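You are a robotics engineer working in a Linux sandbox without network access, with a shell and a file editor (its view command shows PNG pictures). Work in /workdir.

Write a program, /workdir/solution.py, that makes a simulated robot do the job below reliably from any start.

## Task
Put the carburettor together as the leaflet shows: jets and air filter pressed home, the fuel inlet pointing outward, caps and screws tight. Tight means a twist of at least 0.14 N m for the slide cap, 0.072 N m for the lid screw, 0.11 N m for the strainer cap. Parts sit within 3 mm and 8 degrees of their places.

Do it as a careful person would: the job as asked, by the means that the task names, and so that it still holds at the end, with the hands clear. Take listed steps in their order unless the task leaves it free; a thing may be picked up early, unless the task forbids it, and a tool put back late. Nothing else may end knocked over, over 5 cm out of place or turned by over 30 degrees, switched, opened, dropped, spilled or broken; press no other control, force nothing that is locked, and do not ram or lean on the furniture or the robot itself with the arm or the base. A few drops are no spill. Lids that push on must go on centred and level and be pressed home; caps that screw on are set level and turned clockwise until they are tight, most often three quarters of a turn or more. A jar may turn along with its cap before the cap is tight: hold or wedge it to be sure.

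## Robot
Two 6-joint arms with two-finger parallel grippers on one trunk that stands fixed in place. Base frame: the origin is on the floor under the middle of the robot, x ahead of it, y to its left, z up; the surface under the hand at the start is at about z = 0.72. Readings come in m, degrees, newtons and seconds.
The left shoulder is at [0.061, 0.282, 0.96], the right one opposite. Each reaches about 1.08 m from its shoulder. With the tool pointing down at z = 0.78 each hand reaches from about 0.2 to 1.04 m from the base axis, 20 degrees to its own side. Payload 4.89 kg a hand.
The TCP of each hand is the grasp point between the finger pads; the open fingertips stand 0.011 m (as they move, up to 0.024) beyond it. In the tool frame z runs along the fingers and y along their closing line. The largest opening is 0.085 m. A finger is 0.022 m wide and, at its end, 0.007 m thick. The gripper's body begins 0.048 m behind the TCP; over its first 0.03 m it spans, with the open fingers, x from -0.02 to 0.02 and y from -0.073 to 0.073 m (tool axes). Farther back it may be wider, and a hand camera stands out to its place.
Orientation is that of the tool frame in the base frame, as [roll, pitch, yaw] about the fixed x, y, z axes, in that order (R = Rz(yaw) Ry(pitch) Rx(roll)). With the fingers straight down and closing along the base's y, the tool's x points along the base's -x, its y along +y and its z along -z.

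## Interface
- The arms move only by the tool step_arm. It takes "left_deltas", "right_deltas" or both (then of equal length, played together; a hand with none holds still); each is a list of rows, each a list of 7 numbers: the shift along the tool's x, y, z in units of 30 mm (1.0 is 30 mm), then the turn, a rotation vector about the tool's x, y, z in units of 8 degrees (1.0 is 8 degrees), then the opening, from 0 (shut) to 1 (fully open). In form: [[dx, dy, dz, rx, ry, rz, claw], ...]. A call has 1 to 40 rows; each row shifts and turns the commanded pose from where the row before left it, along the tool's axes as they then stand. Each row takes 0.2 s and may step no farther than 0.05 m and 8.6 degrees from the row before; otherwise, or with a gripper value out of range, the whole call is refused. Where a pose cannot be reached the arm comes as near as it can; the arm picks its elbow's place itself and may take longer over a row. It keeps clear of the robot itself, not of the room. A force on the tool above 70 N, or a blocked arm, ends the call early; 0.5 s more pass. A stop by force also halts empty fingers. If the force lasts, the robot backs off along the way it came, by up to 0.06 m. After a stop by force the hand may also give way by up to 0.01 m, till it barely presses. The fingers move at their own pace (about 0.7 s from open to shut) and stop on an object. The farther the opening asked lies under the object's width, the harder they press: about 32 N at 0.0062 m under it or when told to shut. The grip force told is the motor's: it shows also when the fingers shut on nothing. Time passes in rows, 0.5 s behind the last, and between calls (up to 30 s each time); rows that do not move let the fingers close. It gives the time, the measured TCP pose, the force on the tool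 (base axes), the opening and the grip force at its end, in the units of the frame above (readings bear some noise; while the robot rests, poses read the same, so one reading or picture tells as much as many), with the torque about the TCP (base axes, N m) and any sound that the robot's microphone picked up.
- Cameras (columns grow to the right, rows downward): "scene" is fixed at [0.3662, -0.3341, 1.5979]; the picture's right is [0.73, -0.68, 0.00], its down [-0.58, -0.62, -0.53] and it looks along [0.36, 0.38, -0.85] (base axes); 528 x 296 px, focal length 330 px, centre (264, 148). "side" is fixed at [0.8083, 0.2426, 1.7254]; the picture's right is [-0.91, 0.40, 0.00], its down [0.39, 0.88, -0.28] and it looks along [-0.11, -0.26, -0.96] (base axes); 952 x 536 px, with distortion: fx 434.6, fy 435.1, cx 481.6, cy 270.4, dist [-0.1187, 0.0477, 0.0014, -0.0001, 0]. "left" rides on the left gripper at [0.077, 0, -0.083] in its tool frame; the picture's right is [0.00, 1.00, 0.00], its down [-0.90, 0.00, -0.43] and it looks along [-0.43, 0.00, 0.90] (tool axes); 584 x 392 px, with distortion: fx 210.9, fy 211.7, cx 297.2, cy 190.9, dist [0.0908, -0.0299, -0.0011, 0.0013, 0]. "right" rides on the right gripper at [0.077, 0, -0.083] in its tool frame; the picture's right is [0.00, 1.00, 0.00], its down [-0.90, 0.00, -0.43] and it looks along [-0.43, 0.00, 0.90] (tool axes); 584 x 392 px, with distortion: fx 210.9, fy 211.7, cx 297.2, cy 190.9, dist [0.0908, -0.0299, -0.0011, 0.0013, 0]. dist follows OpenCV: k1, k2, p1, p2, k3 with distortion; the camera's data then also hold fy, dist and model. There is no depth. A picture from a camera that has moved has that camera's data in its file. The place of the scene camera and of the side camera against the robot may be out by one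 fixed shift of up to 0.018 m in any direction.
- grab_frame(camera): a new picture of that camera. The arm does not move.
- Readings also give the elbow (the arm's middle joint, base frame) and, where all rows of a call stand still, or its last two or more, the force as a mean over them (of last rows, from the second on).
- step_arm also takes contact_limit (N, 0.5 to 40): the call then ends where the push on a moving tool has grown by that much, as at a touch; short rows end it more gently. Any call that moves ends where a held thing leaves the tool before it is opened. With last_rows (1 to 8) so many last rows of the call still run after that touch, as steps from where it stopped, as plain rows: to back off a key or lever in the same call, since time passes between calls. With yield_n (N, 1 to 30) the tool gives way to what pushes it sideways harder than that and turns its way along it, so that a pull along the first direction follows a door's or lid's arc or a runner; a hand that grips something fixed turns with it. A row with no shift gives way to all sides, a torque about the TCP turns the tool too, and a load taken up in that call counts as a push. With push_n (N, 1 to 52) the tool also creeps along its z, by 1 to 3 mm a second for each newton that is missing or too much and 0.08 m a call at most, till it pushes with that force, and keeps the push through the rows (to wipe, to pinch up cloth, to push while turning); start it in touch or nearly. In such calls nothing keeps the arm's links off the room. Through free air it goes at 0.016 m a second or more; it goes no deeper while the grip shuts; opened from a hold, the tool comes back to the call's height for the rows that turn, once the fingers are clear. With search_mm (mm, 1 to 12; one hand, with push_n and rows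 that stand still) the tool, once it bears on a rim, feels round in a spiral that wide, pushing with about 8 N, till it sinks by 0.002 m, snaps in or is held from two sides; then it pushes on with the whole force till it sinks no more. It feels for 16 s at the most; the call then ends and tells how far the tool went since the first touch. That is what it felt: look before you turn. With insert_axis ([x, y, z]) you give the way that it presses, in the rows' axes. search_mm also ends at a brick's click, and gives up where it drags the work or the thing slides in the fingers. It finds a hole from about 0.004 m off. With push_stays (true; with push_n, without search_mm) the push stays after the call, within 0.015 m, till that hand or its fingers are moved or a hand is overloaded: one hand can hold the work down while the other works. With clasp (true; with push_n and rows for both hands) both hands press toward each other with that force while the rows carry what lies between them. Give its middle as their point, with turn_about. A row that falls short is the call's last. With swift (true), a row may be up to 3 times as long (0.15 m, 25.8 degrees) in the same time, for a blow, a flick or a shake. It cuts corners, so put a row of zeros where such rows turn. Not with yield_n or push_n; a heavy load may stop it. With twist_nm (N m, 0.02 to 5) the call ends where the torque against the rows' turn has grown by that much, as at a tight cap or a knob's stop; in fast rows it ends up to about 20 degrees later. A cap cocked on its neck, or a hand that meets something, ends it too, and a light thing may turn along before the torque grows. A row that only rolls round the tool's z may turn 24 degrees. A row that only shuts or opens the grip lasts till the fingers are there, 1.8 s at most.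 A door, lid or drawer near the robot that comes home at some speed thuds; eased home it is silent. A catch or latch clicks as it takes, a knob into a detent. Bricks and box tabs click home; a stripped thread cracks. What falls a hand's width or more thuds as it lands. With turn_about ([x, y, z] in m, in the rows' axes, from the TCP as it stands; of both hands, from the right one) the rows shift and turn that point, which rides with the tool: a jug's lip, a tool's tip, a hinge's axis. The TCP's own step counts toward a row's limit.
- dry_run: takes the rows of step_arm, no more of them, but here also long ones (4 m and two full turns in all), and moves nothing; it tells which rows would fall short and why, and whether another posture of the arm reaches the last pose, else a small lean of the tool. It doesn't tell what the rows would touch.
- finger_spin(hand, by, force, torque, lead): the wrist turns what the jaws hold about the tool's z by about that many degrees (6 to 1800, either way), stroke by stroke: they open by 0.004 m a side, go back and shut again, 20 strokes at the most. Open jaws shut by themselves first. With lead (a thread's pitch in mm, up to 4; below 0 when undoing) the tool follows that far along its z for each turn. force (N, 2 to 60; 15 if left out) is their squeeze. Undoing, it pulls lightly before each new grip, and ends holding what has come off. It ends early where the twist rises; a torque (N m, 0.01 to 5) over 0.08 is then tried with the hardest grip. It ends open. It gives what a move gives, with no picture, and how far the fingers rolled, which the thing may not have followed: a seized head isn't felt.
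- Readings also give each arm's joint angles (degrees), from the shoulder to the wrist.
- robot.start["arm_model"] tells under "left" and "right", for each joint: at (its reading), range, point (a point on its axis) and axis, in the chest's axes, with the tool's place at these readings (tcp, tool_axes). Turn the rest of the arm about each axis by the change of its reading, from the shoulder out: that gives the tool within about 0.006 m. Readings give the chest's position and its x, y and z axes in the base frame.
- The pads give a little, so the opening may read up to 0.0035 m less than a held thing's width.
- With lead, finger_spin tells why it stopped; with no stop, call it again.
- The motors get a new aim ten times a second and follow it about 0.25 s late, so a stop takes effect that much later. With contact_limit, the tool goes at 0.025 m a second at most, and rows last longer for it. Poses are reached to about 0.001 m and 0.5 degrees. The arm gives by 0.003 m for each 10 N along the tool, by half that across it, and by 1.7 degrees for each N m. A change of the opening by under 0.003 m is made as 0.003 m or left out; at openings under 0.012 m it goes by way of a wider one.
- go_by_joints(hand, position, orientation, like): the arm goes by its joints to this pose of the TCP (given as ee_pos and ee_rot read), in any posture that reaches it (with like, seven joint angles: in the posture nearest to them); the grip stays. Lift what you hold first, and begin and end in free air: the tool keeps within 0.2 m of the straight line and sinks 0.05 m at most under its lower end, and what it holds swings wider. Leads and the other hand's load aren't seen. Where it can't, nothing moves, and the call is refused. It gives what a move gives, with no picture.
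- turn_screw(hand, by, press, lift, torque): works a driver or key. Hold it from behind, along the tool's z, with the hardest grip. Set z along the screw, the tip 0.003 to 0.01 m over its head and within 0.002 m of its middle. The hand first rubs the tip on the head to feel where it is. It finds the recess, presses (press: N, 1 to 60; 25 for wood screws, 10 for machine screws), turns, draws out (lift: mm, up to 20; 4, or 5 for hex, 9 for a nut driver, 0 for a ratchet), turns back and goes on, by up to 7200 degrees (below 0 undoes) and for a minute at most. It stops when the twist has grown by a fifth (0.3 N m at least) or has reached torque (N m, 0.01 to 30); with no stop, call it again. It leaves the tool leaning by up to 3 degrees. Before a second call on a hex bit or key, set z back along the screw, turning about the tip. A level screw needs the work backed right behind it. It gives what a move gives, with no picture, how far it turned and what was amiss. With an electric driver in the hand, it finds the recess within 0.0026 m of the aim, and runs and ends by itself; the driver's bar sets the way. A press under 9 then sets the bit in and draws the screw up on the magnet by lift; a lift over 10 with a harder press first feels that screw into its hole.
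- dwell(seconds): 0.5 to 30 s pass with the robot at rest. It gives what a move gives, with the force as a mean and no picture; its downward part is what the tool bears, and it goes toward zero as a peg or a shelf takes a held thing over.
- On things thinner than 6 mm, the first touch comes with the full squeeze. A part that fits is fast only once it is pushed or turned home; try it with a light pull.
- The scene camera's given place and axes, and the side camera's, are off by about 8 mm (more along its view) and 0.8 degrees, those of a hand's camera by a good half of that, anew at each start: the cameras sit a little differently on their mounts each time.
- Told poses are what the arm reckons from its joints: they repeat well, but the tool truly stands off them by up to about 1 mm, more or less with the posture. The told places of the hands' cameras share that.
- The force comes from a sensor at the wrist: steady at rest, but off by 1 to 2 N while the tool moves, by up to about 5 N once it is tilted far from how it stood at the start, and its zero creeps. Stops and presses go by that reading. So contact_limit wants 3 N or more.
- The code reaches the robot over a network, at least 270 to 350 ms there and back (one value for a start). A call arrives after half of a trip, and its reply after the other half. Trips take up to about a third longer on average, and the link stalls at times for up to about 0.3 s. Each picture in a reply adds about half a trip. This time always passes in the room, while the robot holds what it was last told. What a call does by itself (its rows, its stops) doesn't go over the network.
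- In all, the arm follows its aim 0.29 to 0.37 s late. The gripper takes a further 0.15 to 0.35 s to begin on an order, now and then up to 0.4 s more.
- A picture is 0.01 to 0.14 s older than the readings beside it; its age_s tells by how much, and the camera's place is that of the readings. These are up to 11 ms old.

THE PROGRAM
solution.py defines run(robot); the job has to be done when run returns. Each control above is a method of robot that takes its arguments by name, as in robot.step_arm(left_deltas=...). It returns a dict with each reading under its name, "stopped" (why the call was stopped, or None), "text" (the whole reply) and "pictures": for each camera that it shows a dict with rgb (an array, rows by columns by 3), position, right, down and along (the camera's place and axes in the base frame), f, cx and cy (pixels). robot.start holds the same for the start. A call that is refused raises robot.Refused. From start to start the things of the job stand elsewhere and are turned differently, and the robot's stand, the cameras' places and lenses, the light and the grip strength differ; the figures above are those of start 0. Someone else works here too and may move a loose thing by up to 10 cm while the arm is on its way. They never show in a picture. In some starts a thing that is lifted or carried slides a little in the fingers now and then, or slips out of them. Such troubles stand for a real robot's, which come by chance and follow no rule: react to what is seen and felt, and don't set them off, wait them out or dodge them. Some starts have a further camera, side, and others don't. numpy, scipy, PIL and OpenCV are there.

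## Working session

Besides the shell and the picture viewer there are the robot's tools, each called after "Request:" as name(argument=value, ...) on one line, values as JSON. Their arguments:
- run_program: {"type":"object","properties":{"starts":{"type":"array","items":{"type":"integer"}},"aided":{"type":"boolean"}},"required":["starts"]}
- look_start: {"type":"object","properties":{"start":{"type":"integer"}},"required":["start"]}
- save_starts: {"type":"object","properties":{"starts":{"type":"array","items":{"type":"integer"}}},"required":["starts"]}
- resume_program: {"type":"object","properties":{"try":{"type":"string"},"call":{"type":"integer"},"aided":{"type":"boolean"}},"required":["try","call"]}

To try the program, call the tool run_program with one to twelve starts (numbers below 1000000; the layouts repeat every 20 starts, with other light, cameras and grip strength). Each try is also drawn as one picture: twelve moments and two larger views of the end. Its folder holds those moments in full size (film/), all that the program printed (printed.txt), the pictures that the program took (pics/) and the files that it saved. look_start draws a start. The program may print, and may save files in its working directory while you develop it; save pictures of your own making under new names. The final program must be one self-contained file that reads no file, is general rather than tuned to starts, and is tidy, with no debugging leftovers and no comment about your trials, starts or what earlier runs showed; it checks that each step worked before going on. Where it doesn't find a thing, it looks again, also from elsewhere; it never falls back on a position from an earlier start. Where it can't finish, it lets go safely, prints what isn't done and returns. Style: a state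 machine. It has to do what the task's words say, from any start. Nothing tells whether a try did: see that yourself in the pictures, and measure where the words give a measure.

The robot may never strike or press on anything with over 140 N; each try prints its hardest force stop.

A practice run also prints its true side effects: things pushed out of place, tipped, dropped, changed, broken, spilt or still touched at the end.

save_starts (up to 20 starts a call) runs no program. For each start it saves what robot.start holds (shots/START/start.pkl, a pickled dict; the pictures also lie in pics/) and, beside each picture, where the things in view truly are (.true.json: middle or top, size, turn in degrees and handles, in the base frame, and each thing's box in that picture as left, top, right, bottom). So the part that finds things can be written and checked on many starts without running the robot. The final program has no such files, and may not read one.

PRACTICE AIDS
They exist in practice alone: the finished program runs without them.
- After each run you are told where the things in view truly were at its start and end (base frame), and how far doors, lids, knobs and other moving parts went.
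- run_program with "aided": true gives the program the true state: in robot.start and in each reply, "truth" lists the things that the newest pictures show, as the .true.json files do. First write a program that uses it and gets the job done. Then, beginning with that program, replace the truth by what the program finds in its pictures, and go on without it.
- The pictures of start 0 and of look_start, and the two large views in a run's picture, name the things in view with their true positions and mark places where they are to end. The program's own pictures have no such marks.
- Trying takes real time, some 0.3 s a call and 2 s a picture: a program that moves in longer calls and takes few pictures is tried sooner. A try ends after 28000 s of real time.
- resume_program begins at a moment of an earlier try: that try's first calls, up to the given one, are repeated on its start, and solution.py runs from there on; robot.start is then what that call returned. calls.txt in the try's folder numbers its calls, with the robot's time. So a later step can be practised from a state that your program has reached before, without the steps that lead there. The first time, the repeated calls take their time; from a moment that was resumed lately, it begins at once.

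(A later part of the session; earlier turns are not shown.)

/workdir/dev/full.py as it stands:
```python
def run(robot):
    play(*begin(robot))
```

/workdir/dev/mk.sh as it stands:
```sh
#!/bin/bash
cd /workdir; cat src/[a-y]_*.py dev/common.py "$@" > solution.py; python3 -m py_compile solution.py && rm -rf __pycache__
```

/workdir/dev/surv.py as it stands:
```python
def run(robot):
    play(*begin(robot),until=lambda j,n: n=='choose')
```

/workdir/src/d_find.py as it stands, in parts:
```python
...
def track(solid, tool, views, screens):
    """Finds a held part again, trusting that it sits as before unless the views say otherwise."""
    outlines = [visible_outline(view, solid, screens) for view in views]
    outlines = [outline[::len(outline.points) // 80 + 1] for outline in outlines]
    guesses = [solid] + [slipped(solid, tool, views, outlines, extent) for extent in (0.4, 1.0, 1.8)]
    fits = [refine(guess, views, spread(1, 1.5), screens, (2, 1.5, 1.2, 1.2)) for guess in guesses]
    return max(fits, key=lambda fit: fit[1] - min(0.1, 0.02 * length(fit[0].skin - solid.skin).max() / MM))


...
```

Request:
run_program(starts=[20,21,22,23], aided=true)

```text
start 20: the program ran to its end; ended at 220 s after 93 calls; force stops 0; side effects: none; picture: runs/037_start20/film.png
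truly, at the start (base frame, m): throttle slide middle [0.785, -0.166, 0.75], turned -142.0 degrees; slide spring middle [0.857, -0.116, 0.748], turned -158.0 degrees; float middle [0.844, 0.086, 0.749], turned -90.0 degrees; lid gasket middle [0.79, 0.275, 0.745], turned -90.0 degrees; chamber lid middle [0.78, 0.349, 0.748], turned -90.0 degrees; fuel strainer middle [0.646, 0.027, 0.742], turned -49.0 degrees; slide cap middle [0.845, -0.199, 0.743], turned 178.0 degrees; main jet middle [0.817, -0.066, 0.737], turned 27.0 degrees; idle jet middle [0.77, -0.087, 0.736], turned -54.0 degrees; air filter middle [0.718, -0.283, 0.753], turned 73.0 degrees; lid screw middle [0.689, -0.084, 0.735], turned -34.0 degrees; lid screw middle [0.672, 0.249, 0.735], turned 99.0 degrees; strainer cap middle [0.763, 0.407, 0.741], turned -177.0 degrees; cross screwdriver middle [0.63, -0.185, 0.747], turned -90.0 degrees; carburettor body middle [0.74, 0.05, 0.775], turned -90.0 degrees; carburettor board middle [0.725, 0.05, 0.739], turned -90.0 degrees
truly, at the end (base frame, m): throttle slide middle [0.785, -0.166, 0.75], turned -142.0 degrees; slide spring middle [0.857, -0.116, 0.748], turned -158.0 degrees; float middle [0.844, 0.086, 0.749], turned -90.0 degrees; lid gasket middle [0.79, 0.275, 0.745], turned -90.0 degrees; chamber lid middle [0.78, 0.349, 0.748], turned -90.0 degrees; fuel strainer middle [0.646, 0.027, 0.742], turned -49.0 degrees; slide cap middle [0.845, -0.199, 0.743], turned 178.0 degrees; main jet middle [0.817, -0.066, 0.737], turned 27.0 degrees; idle jet middle [0.77, -0.087, 0.736], turned -54.0 degrees; air filter middle [0.718, -0.283, 0.753], turned 73.0 degrees; lid screw middle [0.689, -0.084, 0.735], turned -34.0 degrees; lid screw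 middle [0.672, 0.249, 0.735], turned 99.0 degrees; strainer cap middle [0.763, 0.407, 0.741], turned -177.0 degrees; mudguard middle [0.903, -0.599, 0.789], turned -90.0 degrees; cross screwdriver middle [0.63, -0.185, 0.747], turned -90.0 degrees; old engine middle [0.735, -0.706, 0.852], turned -90.0 degrees

start 21: the program ran to its end; ended at 223 s after 95 calls; force stops 0; side effects: none; picture: runs/037_start21/film.png
truly, at the start (base frame, m): throttle slide middle [0.791, 0.086, 0.75], turned -98.0 degrees; slide spring middle [0.715, -0.035, 0.748], turned -142.0 degrees; float middle [0.8, 0.139, 0.749], turned 155.0 degrees; lid gasket middle [0.74, 0.375, 0.745], turned -90.0 degrees; chamber lid middle [0.724, 0.471, 0.748], turned 165.0 degrees; fuel strainer middle [0.637, 0.419, 0.742], turned 144.0 degrees; slide cap middle [0.582, 0.056, 0.743], turned 59.0 degrees; main jet middle [0.721, -0.064, 0.737], turned -56.0 degrees; idle jet middle [0.794, -0.02, 0.736], turned 24.0 degrees; air filter middle [0.669, -0.151, 0.753], turned -165.0 degrees; lid screw middle [0.703, 0.556, 0.723], turned 128.0 degrees; lid screw middle [0.593, 0.207, 0.735], turned -144.0 degrees; strainer cap middle [0.655, 0.53, 0.741], turned 98.0 degrees; cross screwdriver middle [0.58, -0.085, 0.747], turned -90.0 degrees; carburettor body middle [0.69, 0.15, 0.775], turned -90.0 degrees; carburettor board middle [0.675, 0.15, 0.739], turned -90.0 degrees
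truly, at the end (base frame, m): throttle slide middle [0.791, 0.086, 0.75], turned -98.0 degrees; slide spring middle [0.715, -0.035, 0.748], turned -142.0 degrees; float middle [0.8, 0.139, 0.749], turned 155.0 degrees; lid gasket middle [0.74, 0.375, 0.745], turned -90.0 degrees; chamber lid middle [0.724, 0.471, 0.748], turned 165.0 degrees; fuel strainer middle [0.637, 0.419, 0.742], turned 144.0 degrees; slide cap middle [0.582, 0.056, 0.743], turned 59.0 degrees; main jet middle [0.721, -0.064, 0.737], turned -56.0 degrees; idle jet middle [0.794, -0.02, 0.736], turned 24.0 degrees; air filter middle [0.669, -0.151, 0.753], turned -165.0 degrees; lid screw middle [0.703, 0.556, 0.723], turned 128.0 degrees; lid screw middle [0.593, 0.207, 0.735], turned -144.0 degrees; strainer cap middle [0.655, 0.53, 0.741], turned 98.0 degrees; mudguard middle [0.853, -0.499, 0.789], turned -90.0 degrees; cross screwdriver middle [0.58, -0.085, 0.747], turned -90.0 degrees; old engine middle [0.685, -0.606, 0.852], turned -90.0 degrees

start 22: the program ran to its end; ended at 214 s after 89 calls; force stops 0; side effects: none; picture: runs/037_start22/film.png
truly, at the start (base frame, m): throttle slide middle [0.777, -0.079, 0.75], turned -36.0 degrees; slide spring middle [0.834, 0.071, 0.748], turned -147.0 degrees; float middle [0.743, 0.214, 0.749], turned 136.0 degrees; lid gasket middle [0.79, 0.275, 0.745], turned -90.0 degrees; chamber lid middle [0.839, 0.383, 0.748], turned 143.0 degrees; fuel strainer middle [0.691, 0.264, 0.742], turned -84.0 degrees; slide cap middle [0.697, -0.159, 0.743], turned 20.0 degrees; main jet middle [0.849, -0.146, 0.737], turned 14.0 degrees; idle jet middle [0.861, -0.033, 0.736], turned 84.0 degrees; air filter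 middle [0.753, -0.283, 0.753], turned -117.0 degrees; lid screw middle [0.639, 0.17, 0.735], turned 90.0 degrees; lid screw middle [0.721, 0.33, 0.735], turned 90.0 degrees; strainer cap middle [0.758, 0.482, 0.73], turned -104.0 degrees; cross screwdriver middle [0.63, -0.185, 0.747], turned -90.0 degrees; carburettor body middle [0.74, 0.05, 0.775], turned -90.0 degrees; carburettor board middle [0.725, 0.05, 0.739], turned -90.0 degrees
truly, at the end (base frame, m): throttle slide middle [0.777, -0.079, 0.75], turned -36.0 degrees; slide spring middle [0.834, 0.071, 0.748], turned -147.0 degrees; float middle [0.743, 0.214, 0.749], turned 136.0 degrees; lid gasket middle [0.79, 0.275, 0.745], turned -90.0 degrees; chamber lid middle [0.839, 0.383, 0.748], turned 143.0 degrees; fuel strainer middle [0.691, 0.264, 0.742], turned -84.0 degrees; slide cap middle [0.697, -0.159, 0.743], turned 20.0 degrees; main jet middle [0.849, -0.146, 0.737], turned 14.0 degrees; idle jet middle [0.861, -0.033, 0.736], turned 84.0 degrees; air filter middle [0.753, -0.283, 0.753], turned -117.0 degrees; lid screw middle [0.639, 0.17, 0.735], turned 90.0 degrees; lid screw middle [0.721, 0.33, 0.735], turned 90.0 degrees; strainer cap middle [0.758, 0.482, 0.73], turned -104.0 degrees; mudguard middle [0.903, -0.599, 0.789], turned -90.0 degrees; cross screwdriver middle [0.63, -0.185, 0.747], turned -90.0 degrees; old engine middle [0.735, -0.706, 0.852], turned -90.0 degrees

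start 23: the program ran to its end; ended at 214 s after 89 calls; force stops 0; side effects: none; picture: runs/037_start23/film.png
truly, at the start (base frame, m): throttle slide middle [0.772, -0.037, 0.75], turned 35.0 degrees; slide spring middle [0.789, 0.125, 0.748], turned 8.0 degrees; float middle [0.795, 0.315, 0.749], turned 116.0 degrees; lid gasket middle [0.74, 0.375, 0.745], turned -90.0 degrees; chamber lid middle [0.738, 0.529, 0.748], turned 179.0 degrees; fuel strainer middle [0.787, 0.446, 0.742], turned -94.0 degrees; slide cap middle [0.743, -0.214, 0.743], turned 73.0 degrees; main jet middle [0.793, 0.005, 0.737], turned -55.0 degrees; idle jet middle [0.833, 0.079, 0.724], turned -157.0 degrees; air filter middle [0.669, -0.189, 0.753], turned 142.0 degrees; lid screw middle [0.664, 0.468, 0.735], turned 84.0 degrees; lid screw middle [0.816, 0.456, 0.729], turned -25.0 degrees; strainer cap middle [0.582, 0.37, 0.741], turned -151.0 degrees; cross screwdriver middle [0.58, -0.085, 0.747], turned -90.0 degrees; carburettor body middle [0.69, 0.15, 0.775], turned -90.0 degrees; carburettor board middle [0.675, 0.15, 0.739], turned -90.0 degrees
truly, at the end (base frame, m): throttle slide middle [0.772, -0.037, 0.75], turned 35.0 degrees; float middle [0.795, 0.315, 0.749], turned 116.0 degrees; lid gasket middle [0.74, 0.375, 0.745], turned -90.0 degrees; chamber lid middle [0.738, 0.529, 0.748], turned 179.0 degrees; fuel strainer middle [0.787, 0.446, 0.742], turned -94.0 degrees; slide cap middle [0.743, -0.214, 0.743], turned 73.0 degrees; main jet middle [0.793, 0.005, 0.737], turned -55.0 degrees; idle jet middle [0.833, 0.079, 0.724], turned -157.0 degrees; air filter middle [0.669, -0.189, 0.753], turned 142.0 degrees; lid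 screw middle [0.664, 0.468, 0.735], turned 84.0 degrees; lid screw middle [0.816, 0.456, 0.729], turned -26.0 degrees; strainer cap middle [0.582, 0.37, 0.741], turned -151.0 degrees; mudguard middle [0.853, -0.499, 0.789], turned -90.0 degrees; cross screwdriver middle [0.58, -0.085, 0.747], turned -90.0 degrees; old engine middle [0.685, -0.606, 0.852], turned -90.0 degrees; polish pot middle [1.006, -0.545, 0.735], turned -90.0 degrees
```

```bash
cd /workdir; for d in runs/037_*; do echo == $d; cut -c1-130 $d/log.txt; done
```

```text
== runs/037_start20
0 calibrate   t=0 real=0
   18: calibrated 8 0.61 [0.74 0.05 0.73] [-3.3  0.1  8.7]mm [-0.1  0.  -0. ]deg 
   22: touch -0.20 -0.20 [-0.2 -0.3  1.3] 
   23: calibrated 8 0.61 [0.74 0.05 0.73] [-3.3 -0.1  8.9]mm [-0.1  0.  -0. ]deg 
   50: calibrated 10 0.65 [0.74 0.05 0.73] [ 0.3  4.6 -0.2]mm [0.1 0.3 0.2]deg 
   56: touch 0.16 0.16 [-0.8 -0.1  0.7] 
   57: calibrated 10 0.65 [0.74 0.05 0.73] [ 0.3  4.8 -0.3]mm [0.2 0.3 0.2]deg 
57 survey   t=137 real=88
   93: survey screwdriver 0.19 [-107.75 -234.5    12.45]  | err [-0.4  0.3 -2. ] tilt 86/0
   93: survey air filter 0.39 [ -18.4  -332.28   21.5 ]  | err [ 0.2 -0.2  1.1] tilt 0/0
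   93: survey lid 0.46 [ 36.97 299.53  16.  ]  | err [-1.3 -0.8  0.6] tilt 0/0
   93: survey gasket 0.86 [ 47.92 225.6   11.92]  | err [-0.9 -0.8 -0.5] tilt 2/0
   93: survey slide cap 0.49 [ 107.55 -248.48   11.  ]  | err [-0.2 -1.4  0.6] tilt 0/0
   93: survey float 0.26 [104.19  35.67  17.04]  | err [-0.2 -2.2  0.6] tilt 0/0
   93: survey strainer cap 0.46 [ 19.58 357.61   9.5 ]  | err [-1.2 -0.6  1.1] tilt 0/0
   93: survey throttle slide 0.43 [  47.16 -215.71   18.27]  | err [-0.3 -1.1  0.9] tilt 2/0
   93: survey main jet 0.28 [  77.92 -114.96    5.07]  | err [-0.7 -0.6  0.7] tilt 86/84
   93: survey spring 0.33 [ 118.96 -165.78   16.16]  | err [-0.1 -1.8  0.7] tilt 2/0
   93: survey strainer 0.38 [-93.16 -23.45  10.  ]  | err [-0.1 -0.7  0.6] tilt 0/0
   93: survey idle jet 0.23 [  31.87 -136.68    3.92]  | err [ 0.  -1.   0.5] tilt 90/90
   93: survey near lid screw 0.31 [-69.8  198.67   3.6 ]  | err [-0.9 -0.8  1.2] tilt 80/80
   93: survey far lid screw 0.30 [ -49.17 -134.31    3.59]  | err [ 0.  -0.9  1.2] tilt 80/80
END 93 choose real=217
== runs/037_start21
0 calibrate   t=0 real=0
   15: calibrated 7 0.63 [0.69 0.15 0.73] [ 3.5 -1.3  1.6]mm [ 0.4 -0.1  0.2]deg 
   21: touch -0.02 -0.02 [ 0.  -0.1  1.5] 
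   22: calibrated 7 0.63 [0.69 0.15 0.73] [ 3.5 -1.4  1.6]mm [ 0.4 -0.1  0.1]deg 
   47: calibrated 10 0.64 [0.69 0.15 0.73] [-1.5 -1.3  7.2]mm [-0.4  0.   0. ]deg 
   53: touch -0.30 -0.30 [-0.3  0.3  1.5] 
   54: calibrated 10 0.64 [0.69 0.15 0.73] [-1.6 -1.4  7.4]mm [-0.5  0.   0.1]deg 
54 survey   t=131 real=84
   95: survey screwdriver 0.20 [-112.79 -233.37   12.41]  | err [-1.   0.1 -2.4] tilt 86/0
   95: survey air filter 0.45 [ -24.36 -300.63   21.5 ]  | err [-1.  -0.3  0.7] tilt 0/0
   95: survey lid 0.42 [ 36.36 320.61  16.  ]  | err [-0.8 -0.6  0.2] tilt 0/0
   95: survey gasket 0.87 [ 51.67 225.1   12.76]  | err [-0.7  0.1 -0.1] tilt 0/0
   95: survey slide cap 0.50 [-109.1   -92.99   11.  ]  | err [-0.6 -0.5  0.2] tilt 0/0
   95: survey float 0.26 [108.94 -11.31  17.02]  | err [-1.3  0.2  0.2] tilt 0/0
   95: survey strainer cap 0.49 [-31.7  380.81   9.53]  | err [-0.4  0.   0.7] tilt 0/0
   95: survey throttle slide 0.46 [ 99.73 -63.73  18.  ]  | err [-1.   0.7  0.2] tilt 0/0
   95: survey main jet 0.27 [  28.25 -213.38    5.  ]  | err [-1.2  0.4  0.2] tilt 84/84
   95: survey spring 0.35 [  22.16 -184.42   16.  ]  | err [-1.5  0.3  0.2] tilt 0/0
   95: survey strainer 0.27 [-47.35 388.13   5.57]  | err [  1.9 118.2  -4.3] tilt 80/0
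   95: survey idle jet 0.26 [ 101.84 -170.45    3.92]  | err [-1.  -0.   0.1] tilt 90/90
   95: survey near lid screw 0.31 [ 16.23 406.25  -8.41]  | err [-0.7 -0.1  0.8] tilt 80/80
   95: survey far lid screw 0.28 [-97.    58.49   3.59]  | err [-0.8  0.1  0.8] tilt 80/80
END 95 choose real=210
== runs/037_start22
0 calibrate   t=0 real=0
   17: calibrated 8 0.65 [0.74 0.05 0.73] [-0.7  2.2 -6.8]mm [ 0.2 -0.1 -0.1]deg 
   23: touch -0.06 -0.06 [-0.1  0.2  1.1] 
   24: calibrated 8 0.65 [0.74 0.05 0.73] [-0.7  2.1 -6.8]mm [ 0.1 -0.1 -0.1]deg 
   49: calibrated 10 0.64 [0.74 0.05 0.73] [ 0.1 -3.1  3.6]mm [-0.3  0.2  0.3]deg 
   53: touch 0.01 0.01 [0.2 0.3 1.6] 
   54: calibrated 10 0.64 [0.74 0.05 0.73] [ 0.1 -3.1  3.6]mm [-0.3  0.2  0.3]deg 
54 survey   t=132 real=81
   89: survey screwdriver 0.21 [-109.41 -233.61   12.76]  | err [-0.8  0.7 -2.4] tilt 85/0
   89: survey air filter 0.40 [  14.33 -332.73   21.5 ]  | err [-0.7 -1.1  0.4] tilt 0/0
   89: survey lid 0.43 [ 97.64 334.39  16.25]  | err [ 0.6 -0.5  0.1] tilt 1/0
   89: survey gasket 0.88 [ 48.78 225.83  12.73]  | err [ 0.1 -0.8 -0.4] tilt 2/0
   89: survey slide cap 0.67 [ -41.71 -209.31   11.  ]  | err [ 0.  -1.4 -0.1] tilt 0/0
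   89: survey float 0.28 [  2.57 164.51  17.  ]  | err [ 0.6 -0.8 -0.1] tilt 0/0
   89: survey strainer cap 0.44 [ 15.03 432.78  -2.5 ]  | err [-0.4 -0.6 -0.6] tilt 180/180
   89: survey throttle slide 0.49 [  37.73 -128.62   18.  ]  | err [-0.1 -1.2 -0.1] tilt 0/0
   89: survey main jet 0.25 [ 109.85 -195.46    4.9 ]  | err [-0.3 -1.4 -0.2] tilt 83/84
   89: survey spring 0.24 [ 161.61 -155.69   -6.54]  | err [  66.7 -179.   -22.6] tilt 90/0
   89: survey strainer 0.31 [-50.23 213.86  10.  ]  | err [ 0.1 -1.1 -0.1] tilt 0/0
   89: survey idle jet 0.21 [121.45 -82.24   3.67]  | err [-0.1 -1.3 -0.4] tilt 87/90
   89: survey near lid screw 0.34 [-101.61  119.88    3.6 ]  | err [ 0.1 -0.8  0.5] tilt 80/80
   89: survey far lid screw 0.31 [-20.68 280.86   3.6 ]  | err [ 0.  -0.3  0.5] tilt 80/80
END 89 choose real=195
== runs/037_start23
0 calibrate   t=0 real=0
   15: calibrated 7 0.62 [0.69 0.15 0.73] [ 0.1  4.  -3.9]mm [0.3 0.3 0.1]deg 
   21: touch 0.67 0.67 [ 0.1 -0.5  0.4] 
   22: calibrated 7 0.62 [0.69 0.15 0.73] [ 0.1  4.4 -4.2]mm [0.3 0.2 0.1]deg 
   48: calibrated 10 0.66 [0.69 0.15 0.73] [0.3 1.5 1.3]mm [-0.1 -0.3  0. ]deg 
   51: touch -0.06 -0.06 [0. 0. 1.] 
   52: calibrated 10 0.66 [0.69 0.15 0.73] [0.3 1.4 1.3]mm [-0.1 -0.3  0. ]deg 
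52 survey   t=128 real=77
   89: survey screwdriver 0.21 [-108.25 -234.21   12.81]  | err [ 0.5  0.4 -1. ] tilt 87/0
   89: survey air filter 0.39 [ -18.03 -339.38   21.55]  | err [ 1.  -1.4  1.7] tilt 0/0
   89: survey lid 0.33 [ 45.35 379.7   16.76]  | err [ 0.3 -0.8  1.9] tilt 2/0
   89: survey gasket 0.94 [ 48.09 226.    12.49]  | err [-0.  -0.5  0.7] tilt 1/0
   89: survey slide cap 0.54 [  55.84 -363.84   11.  ]  | err [ 0.7 -1.4  1.2] tilt 0/0
   89: survey float 0.34 [103.65 166.91  17.12]  | err [0.1 0.  1.3] tilt 0/0
   89: survey strainer cap 0.49 [-109.33  219.2     9.5 ]  | err [ 0.5 -1.2  1.7] tilt 0/0
   89: survey throttle slide 0.48 [  83.59 -186.95   18.21]  | err [ 0.7 -1.7  1.4] tilt 1/0
   89: survey main jet 0.31 [ 104.07 -144.25    5.  ]  | err [ 0.4 -1.1  1.2] tilt 84/84
   89: survey spring 0.31 [ 99.58 -24.37  16.  ] 
   89: survey strainer 0.24 [ 94.64 297.22  10.  ]  | err [ 0.  -0.6  1.2] tilt 0/0
   89: survey idle jet 0.20 [143.93 -70.07  -8.08]  | err [ 0.8 -1.2  1.1] tilt 90/90
   89: survey near lid screw 0.36 [124.83 307.44  -2.87]  | err [ 1.3 -0.6  1.3] tilt 131/128
   89: survey far lid screw 0.23 [-28.26 318.24   3.6 ]  | err [ 0.3 -0.7  1.8] tilt 80/80
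END 89 choose real=197
```

```bash
cd /workdir && sed -i 's/fits = \[refine(guess, views, spread(1, 1.5), screens/fits = [refine(guess, views, spread(1, 0.4), screens/' src/d_find.py && dev/mk.sh dev/full.py
```

```text
(no output)
```

Request:
run_program(starts=[24,25,26,27,28,29], aided=true)

```text
start 24: the program ran to its end; ended at 628 s after 232 calls; force stops 0; side effects: none; picture: runs/038_start24/film.png
truly, at the start (base frame, m): throttle slide middle [0.792, 0.137, 0.75], turned 97.0 degrees; slide spring middle [0.684, -0.113, 0.748], turned -175.0 degrees; float middle [0.779, 0.204, 0.749], turned -18.0 degrees; lid gasket middle [0.74, 0.275, 0.745], turned -90.0 degrees; chamber lid middle [0.827, 0.368, 0.742], turned 175.0 degrees; fuel strainer middle [0.741, 0.357, 0.742], turned -174.0 degrees; slide cap middle [0.825, -0.204, 0.737], turned 134.0 degrees; main jet middle [0.802, -0.061, 0.737], turned 6.0 degrees; idle jet middle [0.741, -0.083, 0.736], turned 49.0 degrees; air filter middle [0.723, -0.281, 0.753], turned -107.0 degrees; lid screw middle [0.625, 0.234, 0.735], turned 59.0 degrees; lid screw middle [0.584, 0.23, 0.735], turned -149.0 degrees; strainer cap middle [0.647, 0.435, 0.741], turned -58.0 degrees; cross screwdriver middle [0.58, -0.185, 0.747], turned -90.0 degrees; carburettor body middle [0.69, 0.05, 0.775], turned -90.0 degrees; carburettor board middle [0.675, 0.05, 0.739], turned -90.0 degrees
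truly, at the end (base frame, m): throttle slide middle [0.69, 0.05, 0.792], turned -139.0 degrees; slide spring middle [0.684, -0.113, 0.748], turned -175.0 degrees; float middle [0.779, 0.204, 0.749], turned -18.0 degrees; lid gasket middle [0.74, 0.275, 0.745], turned -90.0 degrees; chamber lid middle [0.827, 0.368, 0.742], turned 175.0 degrees; fuel strainer middle [0.741, 0.357, 0.742], turned -174.0 degrees; slide cap middle [0.825, -0.204, 0.737], turned 134.0 degrees; main jet middle [0.802, -0.061, 0.737], turned 6.0 degrees; idle jet middle [0.741, -0.083, 0.736], turned 49.0 degrees; air filter middle [0.723, -0.281, 0.753], turned -107.0 degrees; lid screw middle [0.625, 0.234, 0.735], turned 59.0 degrees; lid screw middle [0.584, 0.23, 0.735], turned -149.0 degrees; strainer cap middle [0.647, 0.435, 0.741], turned -58.0 degrees; cross screwdriver middle [0.58, -0.185, 0.747], turned -90.0 degrees

start 25: the program ran to its end; ended at 1765 s after 626 calls; force stops 0; side effects: cb screw1 is still touched; picture: runs/038_start25/film.png
truly, at the start (base frame, m): throttle slide middle [0.673, -0.011, 0.75], turned 161.0 degrees; slide spring middle [0.74, 0.031, 0.748], turned 147.0 degrees; float middle [0.616, 0.369, 0.749], turned 168.0 degrees; lid gasket middle [0.69, 0.375, 0.745], turned -90.0 degrees; chamber lid middle [0.68, 0.449, 0.748], turned -90.0 degrees; fuel strainer middle [0.759, 0.446, 0.742], turned -126.0 degrees; slide cap middle [0.738, -0.103, 0.743], turned -169.0 degrees; main jet middle [0.732, 0.093, 0.737], turned -34.0 degrees; idle jet middle [0.735, 0.165, 0.736], turned 11.0 degrees; air filter middle [0.645, -0.192, 0.753], turned 102.0 degrees; lid screw middle [0.57, 0.265, 0.735], turned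 130.0 degrees; lid screw middle [0.665, 0.52, 0.735], turned 62.0 degrees; strainer cap middle [0.548, 0.371, 0.741], turned 74.0 degrees; cross screwdriver middle [0.53, -0.085, 0.747], turned -90.0 degrees; leaflet middle [0.888, 0.183, 0.853], turned -93.0 degrees; carburettor body middle [0.64, 0.15, 0.775], turned -90.0 degrees
truly, at the end (base frame, m): lid gasket middle [0.639, 0.203, 0.807], turned -92.0 degrees; chamber lid middle [0.639, 0.207, 0.823], turned -89.0 degrees; fuel strainer middle [0.759, 0.446, 0.742], turned -126.0 degrees; slide cap middle [0.639, 0.149, 0.821], turned 14.0 degrees; main jet middle [0.654, 0.115, 0.793], turned -121.0 degrees; air filter middle [0.645, -0.192, 0.753], turned 102.0 degrees; lid screw middle [0.609, 0.203, 0.812], turned 146.0 degrees; lid screw middle [0.671, 0.202, 0.828], turned 128.0 degrees; strainer cap middle [0.548, 0.371, 0.741], turned 74.0 degrees; carburettor body middle [0.639, 0.149, 0.775], turned -90.0 degrees; carburettor board middle [0.625, 0.15, 0.739], turned -90.0 degrees; leaflet middle [0.888, 0.183, 0.853], turned -93.0 degrees; cross screwdriver middle [0.53, -0.085, 0.747], turned -90.0 degrees

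start 26: the program ran to its end; ended at 1576 s after 583 calls; force stops 0; side effects: none; picture: runs/038_start26/film.png
truly, at the start (base frame, m): throttle slide middle [0.744, -0.028, 0.75], turned -61.0 degrees; slide spring middle [0.738, -0.095, 0.748], turned 84.0 degrees; float middle [0.681, 0.211, 0.749], turned -54.0 degrees; lid gasket middle [0.69, 0.275, 0.745], turned -90.0 degrees; chamber lid middle [0.557, 0.202, 0.748], turned 3.0 degrees; fuel strainer middle [0.535, 0.028, 0.742], turned 9.0 degrees; slide cap middle [0.59, -0.273, 0.743], turned -109.0 degrees; main jet middle [0.66, -0.133, 0.737], turned 76.0 degrees; idle jet middle [0.746, -0.066, 0.736], turned 26.0 degrees; air filter middle [0.67, -0.314, 0.753], turned -168.0 degrees; lid screw middle [0.541, 0.31, 0.735], turned 165.0 degrees; lid screw middle [0.551, 0.116, 0.735], turned 30.0 degrees; strainer cap middle [0.69, 0.374, 0.741], turned 129.0 degrees; cross screwdriver middle [0.53, -0.185, 0.747], turned -90.0 degrees; carburettor body middle [0.64, 0.05, 0.775], turned -90.0 degrees; carburettor board middle [0.625, 0.05, 0.739], turned -90.0 degrees
truly, at the end (base frame, m): lid gasket middle [0.64, 0.104, 0.807], turned 87.0 degrees; chamber lid middle [0.64, 0.108, 0.823], turned -90.0 degrees; fuel strainer middle [0.535, 0.028, 0.742], turned 9.0 degrees; slide cap middle [0.64, 0.05, 0.821], turned 16.0 degrees; main jet middle [0.654, 0.016, 0.793], turned -151.0 degrees; idle jet middle [0.626, 0.016, 0.797], turned 166.0 degrees; air filter middle [0.67, -0.314, 0.753], turned -168.0 degrees; lid screw middle [0.541, 0.31, 0.735], turned 165.0 degrees; lid screw middle [0.542, 0.174, 0.735], turned -152.0 degrees; strainer cap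 middle [0.69, 0.374, 0.741], turned 129.0 degrees; cross screwdriver middle [0.53, -0.185, 0.747], turned -90.0 degrees; old engine middle [0.635, -0.706, 0.852], turned -90.0 degrees

start 27: the program ran to its end; ended at 2715 s after 882 calls; force stops 0; side effects: none; picture: runs/038_start27/film.png
truly, at the start (base frame, m): throttle slide middle [0.751, -0.034, 0.75], turned 149.0 degrees; slide spring middle [0.739, 0.048, 0.748], turned -102.0 degrees; float middle [0.669, 0.238, 0.749], turned -136.0 degrees; lid gasket middle [0.69, 0.325, 0.745], turned -90.0 degrees; chamber lid middle [0.612, 0.465, 0.748], turned 121.0 degrees; fuel strainer middle [0.721, 0.405, 0.742], turned 147.0 degrees; slide cap middle [0.726, -0.185, 0.743], turned 61.0 degrees; main jet middle [0.619, -0.086, 0.737], turned -62.0 degrees; idle jet middle [0.752, -0.104, 0.736], turned 23.0 degrees; air filter middle [0.64, -0.213, 0.753], turned -15.0 degrees; lid screw middle [0.701, 0.451, 0.735], turned 104.0 degrees; lid screw middle [0.697, 0.473, 0.735], turned 51.0 degrees; strainer cap middle [0.56, 0.25, 0.741], turned -24.0 degrees; cross screwdriver middle [0.53, -0.135, 0.747], turned -90.0 degrees; carburettor body middle [0.64, 0.1, 0.775], turned -90.0 degrees; carburettor board middle [0.625, 0.1, 0.739], turned -90.0 degrees
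truly, at the end (base frame, m): lid gasket middle [0.64, 0.154, 0.807], turned -92.0 degrees; chamber lid middle [0.64, 0.158, 0.823], turned -92.0 degrees; slide cap middle [0.64, 0.1, 0.821], turned -72.0 degrees; main jet middle [0.654, 0.066, 0.793], turned -151.0 degrees; idle jet middle [0.626, 0.066, 0.797], turned -163.0 degrees; air filter middle [0.588, 0.1, 0.815], turned -141.0 degrees; lid screw middle [0.61, 0.154, 0.808], turned 84.0 degrees; strainer cap middle [0.64, 0.154, 0.841], turned -84.0 degrees; cross screwdriver middle [0.531, -0.136, 0.747], turned -90.0 degrees; old engine middle [0.635, -0.656, 0.852], turned -90.0 degrees; carburettor body middle [0.64, 0.1, 0.775], turned -90.0 degrees

start 28: the program ran to its end; ended at 1759 s after 622 calls; force stops 0; side effects: none; picture: runs/038_start28/film.png
truly, at the start (base frame, m): throttle slide middle [0.734, -0.021, 0.75], turned -65.0 degrees; slide spring middle [0.796, -0.007, 0.748], turned -133.0 degrees; float middle [0.704, 0.238, 0.749], turned 77.0 degrees; lid gasket middle [0.74, 0.325, 0.745], turned -90.0 degrees; chamber lid middle [0.72, 0.5, 0.745], turned 102.0 degrees; fuel strainer middle [0.585, 0.273, 0.742], turned -21.0 degrees; slide cap middle [0.781, -0.186, 0.743], turned -13.0 degrees; main jet middle [0.72, -0.073, 0.737], turned 27.0 degrees; idle jet middle [0.7, -0.04, 0.736], turned 2.0 degrees; air filter middle [0.704, -0.175, 0.753], turned 116.0 degrees; lid screw middle [0.585, 0.096, 0.735], turned -160.0 degrees; lid screw middle [0.624, 0.352, 0.735], turned 21.0 degrees; strainer cap middle [0.796, 0.455, 0.741], turned 102.0 degrees; cross screwdriver middle [0.58, -0.135, 0.747], turned -90.0 degrees; carburettor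 body middle [0.69, 0.1, 0.775], turned -90.0 degrees; carburettor board middle [0.675, 0.1, 0.739], turned -90.0 degrees
truly, at the end (base frame, m): float middle [0.689, 0.153, 0.789], turned -177.0 degrees; lid gasket middle [0.69, 0.154, 0.807], turned -88.0 degrees; chamber lid middle [0.72, 0.5, 0.745], turned 102.0 degrees; fuel strainer middle [0.585, 0.273, 0.742], turned -21.0 degrees; slide cap middle [0.69, 0.1, 0.821], turned -175.0 degrees; main jet middle [0.704, 0.066, 0.793], turned -151.0 degrees; idle jet middle [0.676, 0.066, 0.797], turned 165.0 degrees; air filter middle [0.704, -0.175, 0.753], turned 116.0 degrees; lid screw middle [0.585, 0.096, 0.735], turned -160.0 degrees; lid screw middle [0.624, 0.352, 0.735], turned 21.0 degrees; strainer cap middle [0.796, 0.455, 0.741], turned 102.0 degrees; cross screwdriver middle [0.58, -0.135, 0.747], turned -90.0 degrees; old engine middle [0.685, -0.656, 0.852], turned -90.0 degrees

start 29: the program ran to its end; ended at 3021 s after 977 calls; force stops 0; side effects: none; picture: runs/038_start29/film.png
truly, at the start (base frame, m): throttle slide middle [0.782, -0.168, 0.75], turned -148.0 degrees; slide spring middle [0.783, 0.073, 0.748], turned -115.0 degrees; float middle [0.783, -0.086, 0.749], turned 43.0 degrees; lid gasket middle [0.74, 0.275, 0.745], turned -90.0 degrees; chamber lid middle [0.794, 0.361, 0.748], turned -1.0 degrees; fuel strainer middle [0.634, 0.398, 0.742], turned 9.0 degrees; slide cap middle [0.704, -0.209, 0.743], turned -11.0 degrees; main jet middle [0.687, -0.064, 0.737], turned -102.0 degrees; idle jet middle [0.781, 0.045, 0.736], turned 0.0 degrees; air filter middle [0.707, -0.295, 0.753], turned -88.0 degrees; lid screw middle [0.757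, 0.436, 0.735], turned 112.0 degrees; lid screw middle [0.689, 0.317, 0.735], turned -1.0 degrees; strainer cap middle [0.689, 0.406, 0.741], turned 43.0 degrees; cross screwdriver middle [0.58, -0.185, 0.747], turned -90.0 degrees; carburettor body middle [0.69, 0.05, 0.775], turned -90.0 degrees; carburettor board middle [0.675, 0.05, 0.739], turned -90.0 degrees
truly, at the end (base frame, m): lid gasket middle [0.689, 0.104, 0.807], turned -89.0 degrees; chamber lid middle [0.689, 0.107, 0.823], turned -90.0 degrees; slide cap middle [0.69, 0.05, 0.821], turned -173.0 degrees; main jet middle [0.704, 0.016, 0.793], turned -122.0 degrees; idle jet middle [0.676, 0.016, 0.797], turned 152.0 degrees; air filter middle [0.638, 0.05, 0.815], turned 123.0 degrees; lid screw middle [0.72, 0.104, 0.808], turned 80.0 degrees; lid screw middle [0.66, 0.104, 0.808], turned 121.0 degrees; strainer cap middle [0.689, 0.103, 0.841], turned 10.0 degrees; cross screwdriver middle [0.58, -0.187, 0.747], turned -90.0 degrees
```

```bash
cd /workdir; cat > dev/brief.sh <<'E'
#!/bin/bash
# troubles and ends of the runs
for d in "$@"; do echo "== $d"; grep -nE "^[a-z_]+: |^the |^END|^Not done|^The carb|locate failed|heard: [^s]" $d/log.txt | cut -c1-170; done
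E
chmod +x dev/brief.sh; dev/brief.sh runs/038_*
```

```text
== runs/038_start24
45:pick: the spring is no longer where it was
53:pick: the fingers shut to 0.0 mm, not on the spring
61:pick: the fingers shut to 0.0 mm, not on the spring
69:pick: the fingers shut to 0.0 mm, not on the spring
77:pick: the fingers shut to 0.0 mm, not on the spring
80:Not done: spring, slide cap, main jet, idle jet, float, gasket, lid, near lid screw, far lid screw, screwdriver, strainer, strainer cap, air filter.
81:END 232 None real=385
== runs/038_start25
234:align: no clear way for the left arm
238:align: no clear way for the left arm
242:set_aside: no clear way for the left arm
246:set_aside: no clear way for the left arm
250:set_aside: no clear way for the left arm
253:Not done: far lid screw, screwdriver, strainer, strainer cap, air filter.
254:finish: no clear way for the left arm
255:END 626 None real=963
== runs/038_start26
196:pick: the fingers shut to 0.0 mm, not on the near lid screw
207:hand_over: the near lid screw does not show in the fingers
212:hand_over: the near lid screw does not show in the fingers
225:hand_over: the near lid screw does not show in the fingers
230:hand_over: the near lid screw does not show in the fingers
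233:Not done: near lid screw, far lid screw, screwdriver, strainer, strainer cap, air filter.
234:END 583 None real=861
== runs/038_start27
345:The carburettor is together.
346:END 882 None real=1614
== runs/038_start28
166:   438: locate failed 0.13  | err [ 0.7 -0.2  0.2] tilt 21/22
167:locate: the lid is not to be seen
179:   481: locate failed 0.14  | err [ 0.1 -0.1  0.3] tilt 22/22
180:locate: the lid is not to be seen
192:   523: locate failed 0.13  | err [ 0.3 -0.4  0.1] tilt 21/22
193:locate: the lid is not to be seen
205:   571: locate failed -0.01  | err [ 137.3 -248.5   -5. ] tilt 6/22
206:locate: the lid is not to be seen
218:   619: locate failed 0.13  | err [ 0.4 -0.3  0. ] tilt 21/22
219:locate: the lid is not to be seen
222:Not done: lid, near lid screw, far lid screw, screwdriver, strainer, strainer cap, air filter.
223:END 622 None real=945
== runs/038_start29
97:pick: the main jet did not come up
231:pick: there is no room to take the far lid screw
280:drive: the near lid screw did not tighten: the bit has found no recess
382:The carburettor is together.
383:END 977 None real=1826
```

```bash
cd /workdir
sed -n 10,56p runs/038_start24/log.txt | cut -c1-150
```

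```text
   93: survey air filter 0.34 [  31.88 -331.53   21.5 ]  | err [-1.4 -1.   0.1] tilt 0/0
   93: survey lid 0.23 [137.14 317.14   9.77]  | err [ 0.1 -1.4 -0.7] tilt 20/22
   93: survey gasket 0.88 [ 49.65 225.05  12.82]  | err [-0.4 -0.5 -0.6] tilt 0/0
   93: survey slide cap 0.32 [ 134.31 -254.39    4.96]  | err [-1.  -0.9 -0.5] tilt 24/26
   93: survey float 0.26 [ 88.7  154.11  17.  ]  | err [-0.4 -0.4 -0.4] tilt 0/0
   93: survey strainer cap 0.47 [-42.93 385.24   9.55]  | err [ 0.  -0.2  0.1] tilt 0/0
   93: survey throttle slide 0.42 [101.55  87.25  18.  ]  | err [-0.6 -0.3 -0.4] tilt 0/0
   93: survey main jet 0.26 [ 110.51 -110.33    4.83]  | err [-1.7  0.1 -0.6] tilt 83/84
   93: survey spring 0.39 [  -6.01 -162.39   16.09]  | err [-0.3  0.1 -0.3] tilt 1/0
   93: survey strainer 0.29 [ 50.19 306.65  10.  ]  | err [-0.9 -0.9 -0.4] tilt 0/0
   93: survey idle jet 0.21 [  50.55 -132.56    3.96]  | err [-0.7 -0.1 -0.5] tilt 90/90
   93: survey near lid screw 0.23 [-65.11 184.71   3.59]  | err [-0.2  0.2  0.2] tilt 80/80
   93: survey far lid screw 0.23 [-105.96  179.82    3.57]  | err [-0.1 -0.6  0.2] tilt 80/80
93 choose   t=222 real=229
93 locate throttle slide  t=222 real=229
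   101: locate 3 0.50 0.83 0.43  | err [-0.2 -0.4 -0.7] tilt 0/0
101 pick throttle slide  t=280 real=251
   101: grip left ready 31.00 0 0.06 False 
   108: pre-grasp 0.92 0.57  | err [-0.2  0.1 -1.1] tilt 0/0
   109: approach False -0.03 
112 carry throttle slide  t=309 real=260
112 align throttle slide  t=309 real=260
   117: held 2 0.80 [-1.2 -0.3 -0.7]mm [ 0.  -0.2 -0. ]deg  | err [ 0.1 -0.4 -0.6] tilt 0/0
121 insert throttle slide  t=344 real=279
   126: lowered False [-0.2   0.3  58.73] [-0.3 -0.4 -0.4] 
126 release throttle slide  t=354 real=283
128 press_home throttle slide  t=358 real=284
   132: touch 0.10 0.10 [ 0.  -0.5  0.9] 
   TRUE throttle slide [ 0.2  0.5 60.4] -139.0 0 [42. 78.]
134 choose throttle slide  t=370 real=289
134 locate spring  t=370 real=289
   142: locate 3 0.35 0.40 0.33  | err [-0.4  0.1 24.8] tilt 0/0
142 pick spring  t=395 real=299
   142: grip right ready 23.00 0 0.03 False 
   149: pre-grasp 0.36 0.57  | err [-0.9  0.2 25. ] tilt 0/0
pick: the spring is no longer where it was
150 recover spring  t=420 real=307
152 locate spring  t=422 real=310
   160: locate 3 0.28 0.46 25.13  | err [-0.8  0.2 24.3] tilt 0/0
160 pick spring  t=443 real=320
   160: grip right ready 23.00 0 0.06 False 
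   164: pre-grasp 0.32 0.15  | err [-0.9  0.3 24.3] tilt 0/0
   165: approach False 0.12 
pick: the fingers shut to 0.0 mm, not on the spring
169 recover spring  t=465 real=326
171 locate spring  t=468 real=327
   178: locate 3 0.32 0.46 24.64  | err [-0.5  0.4 24.5] tilt 0/0
```

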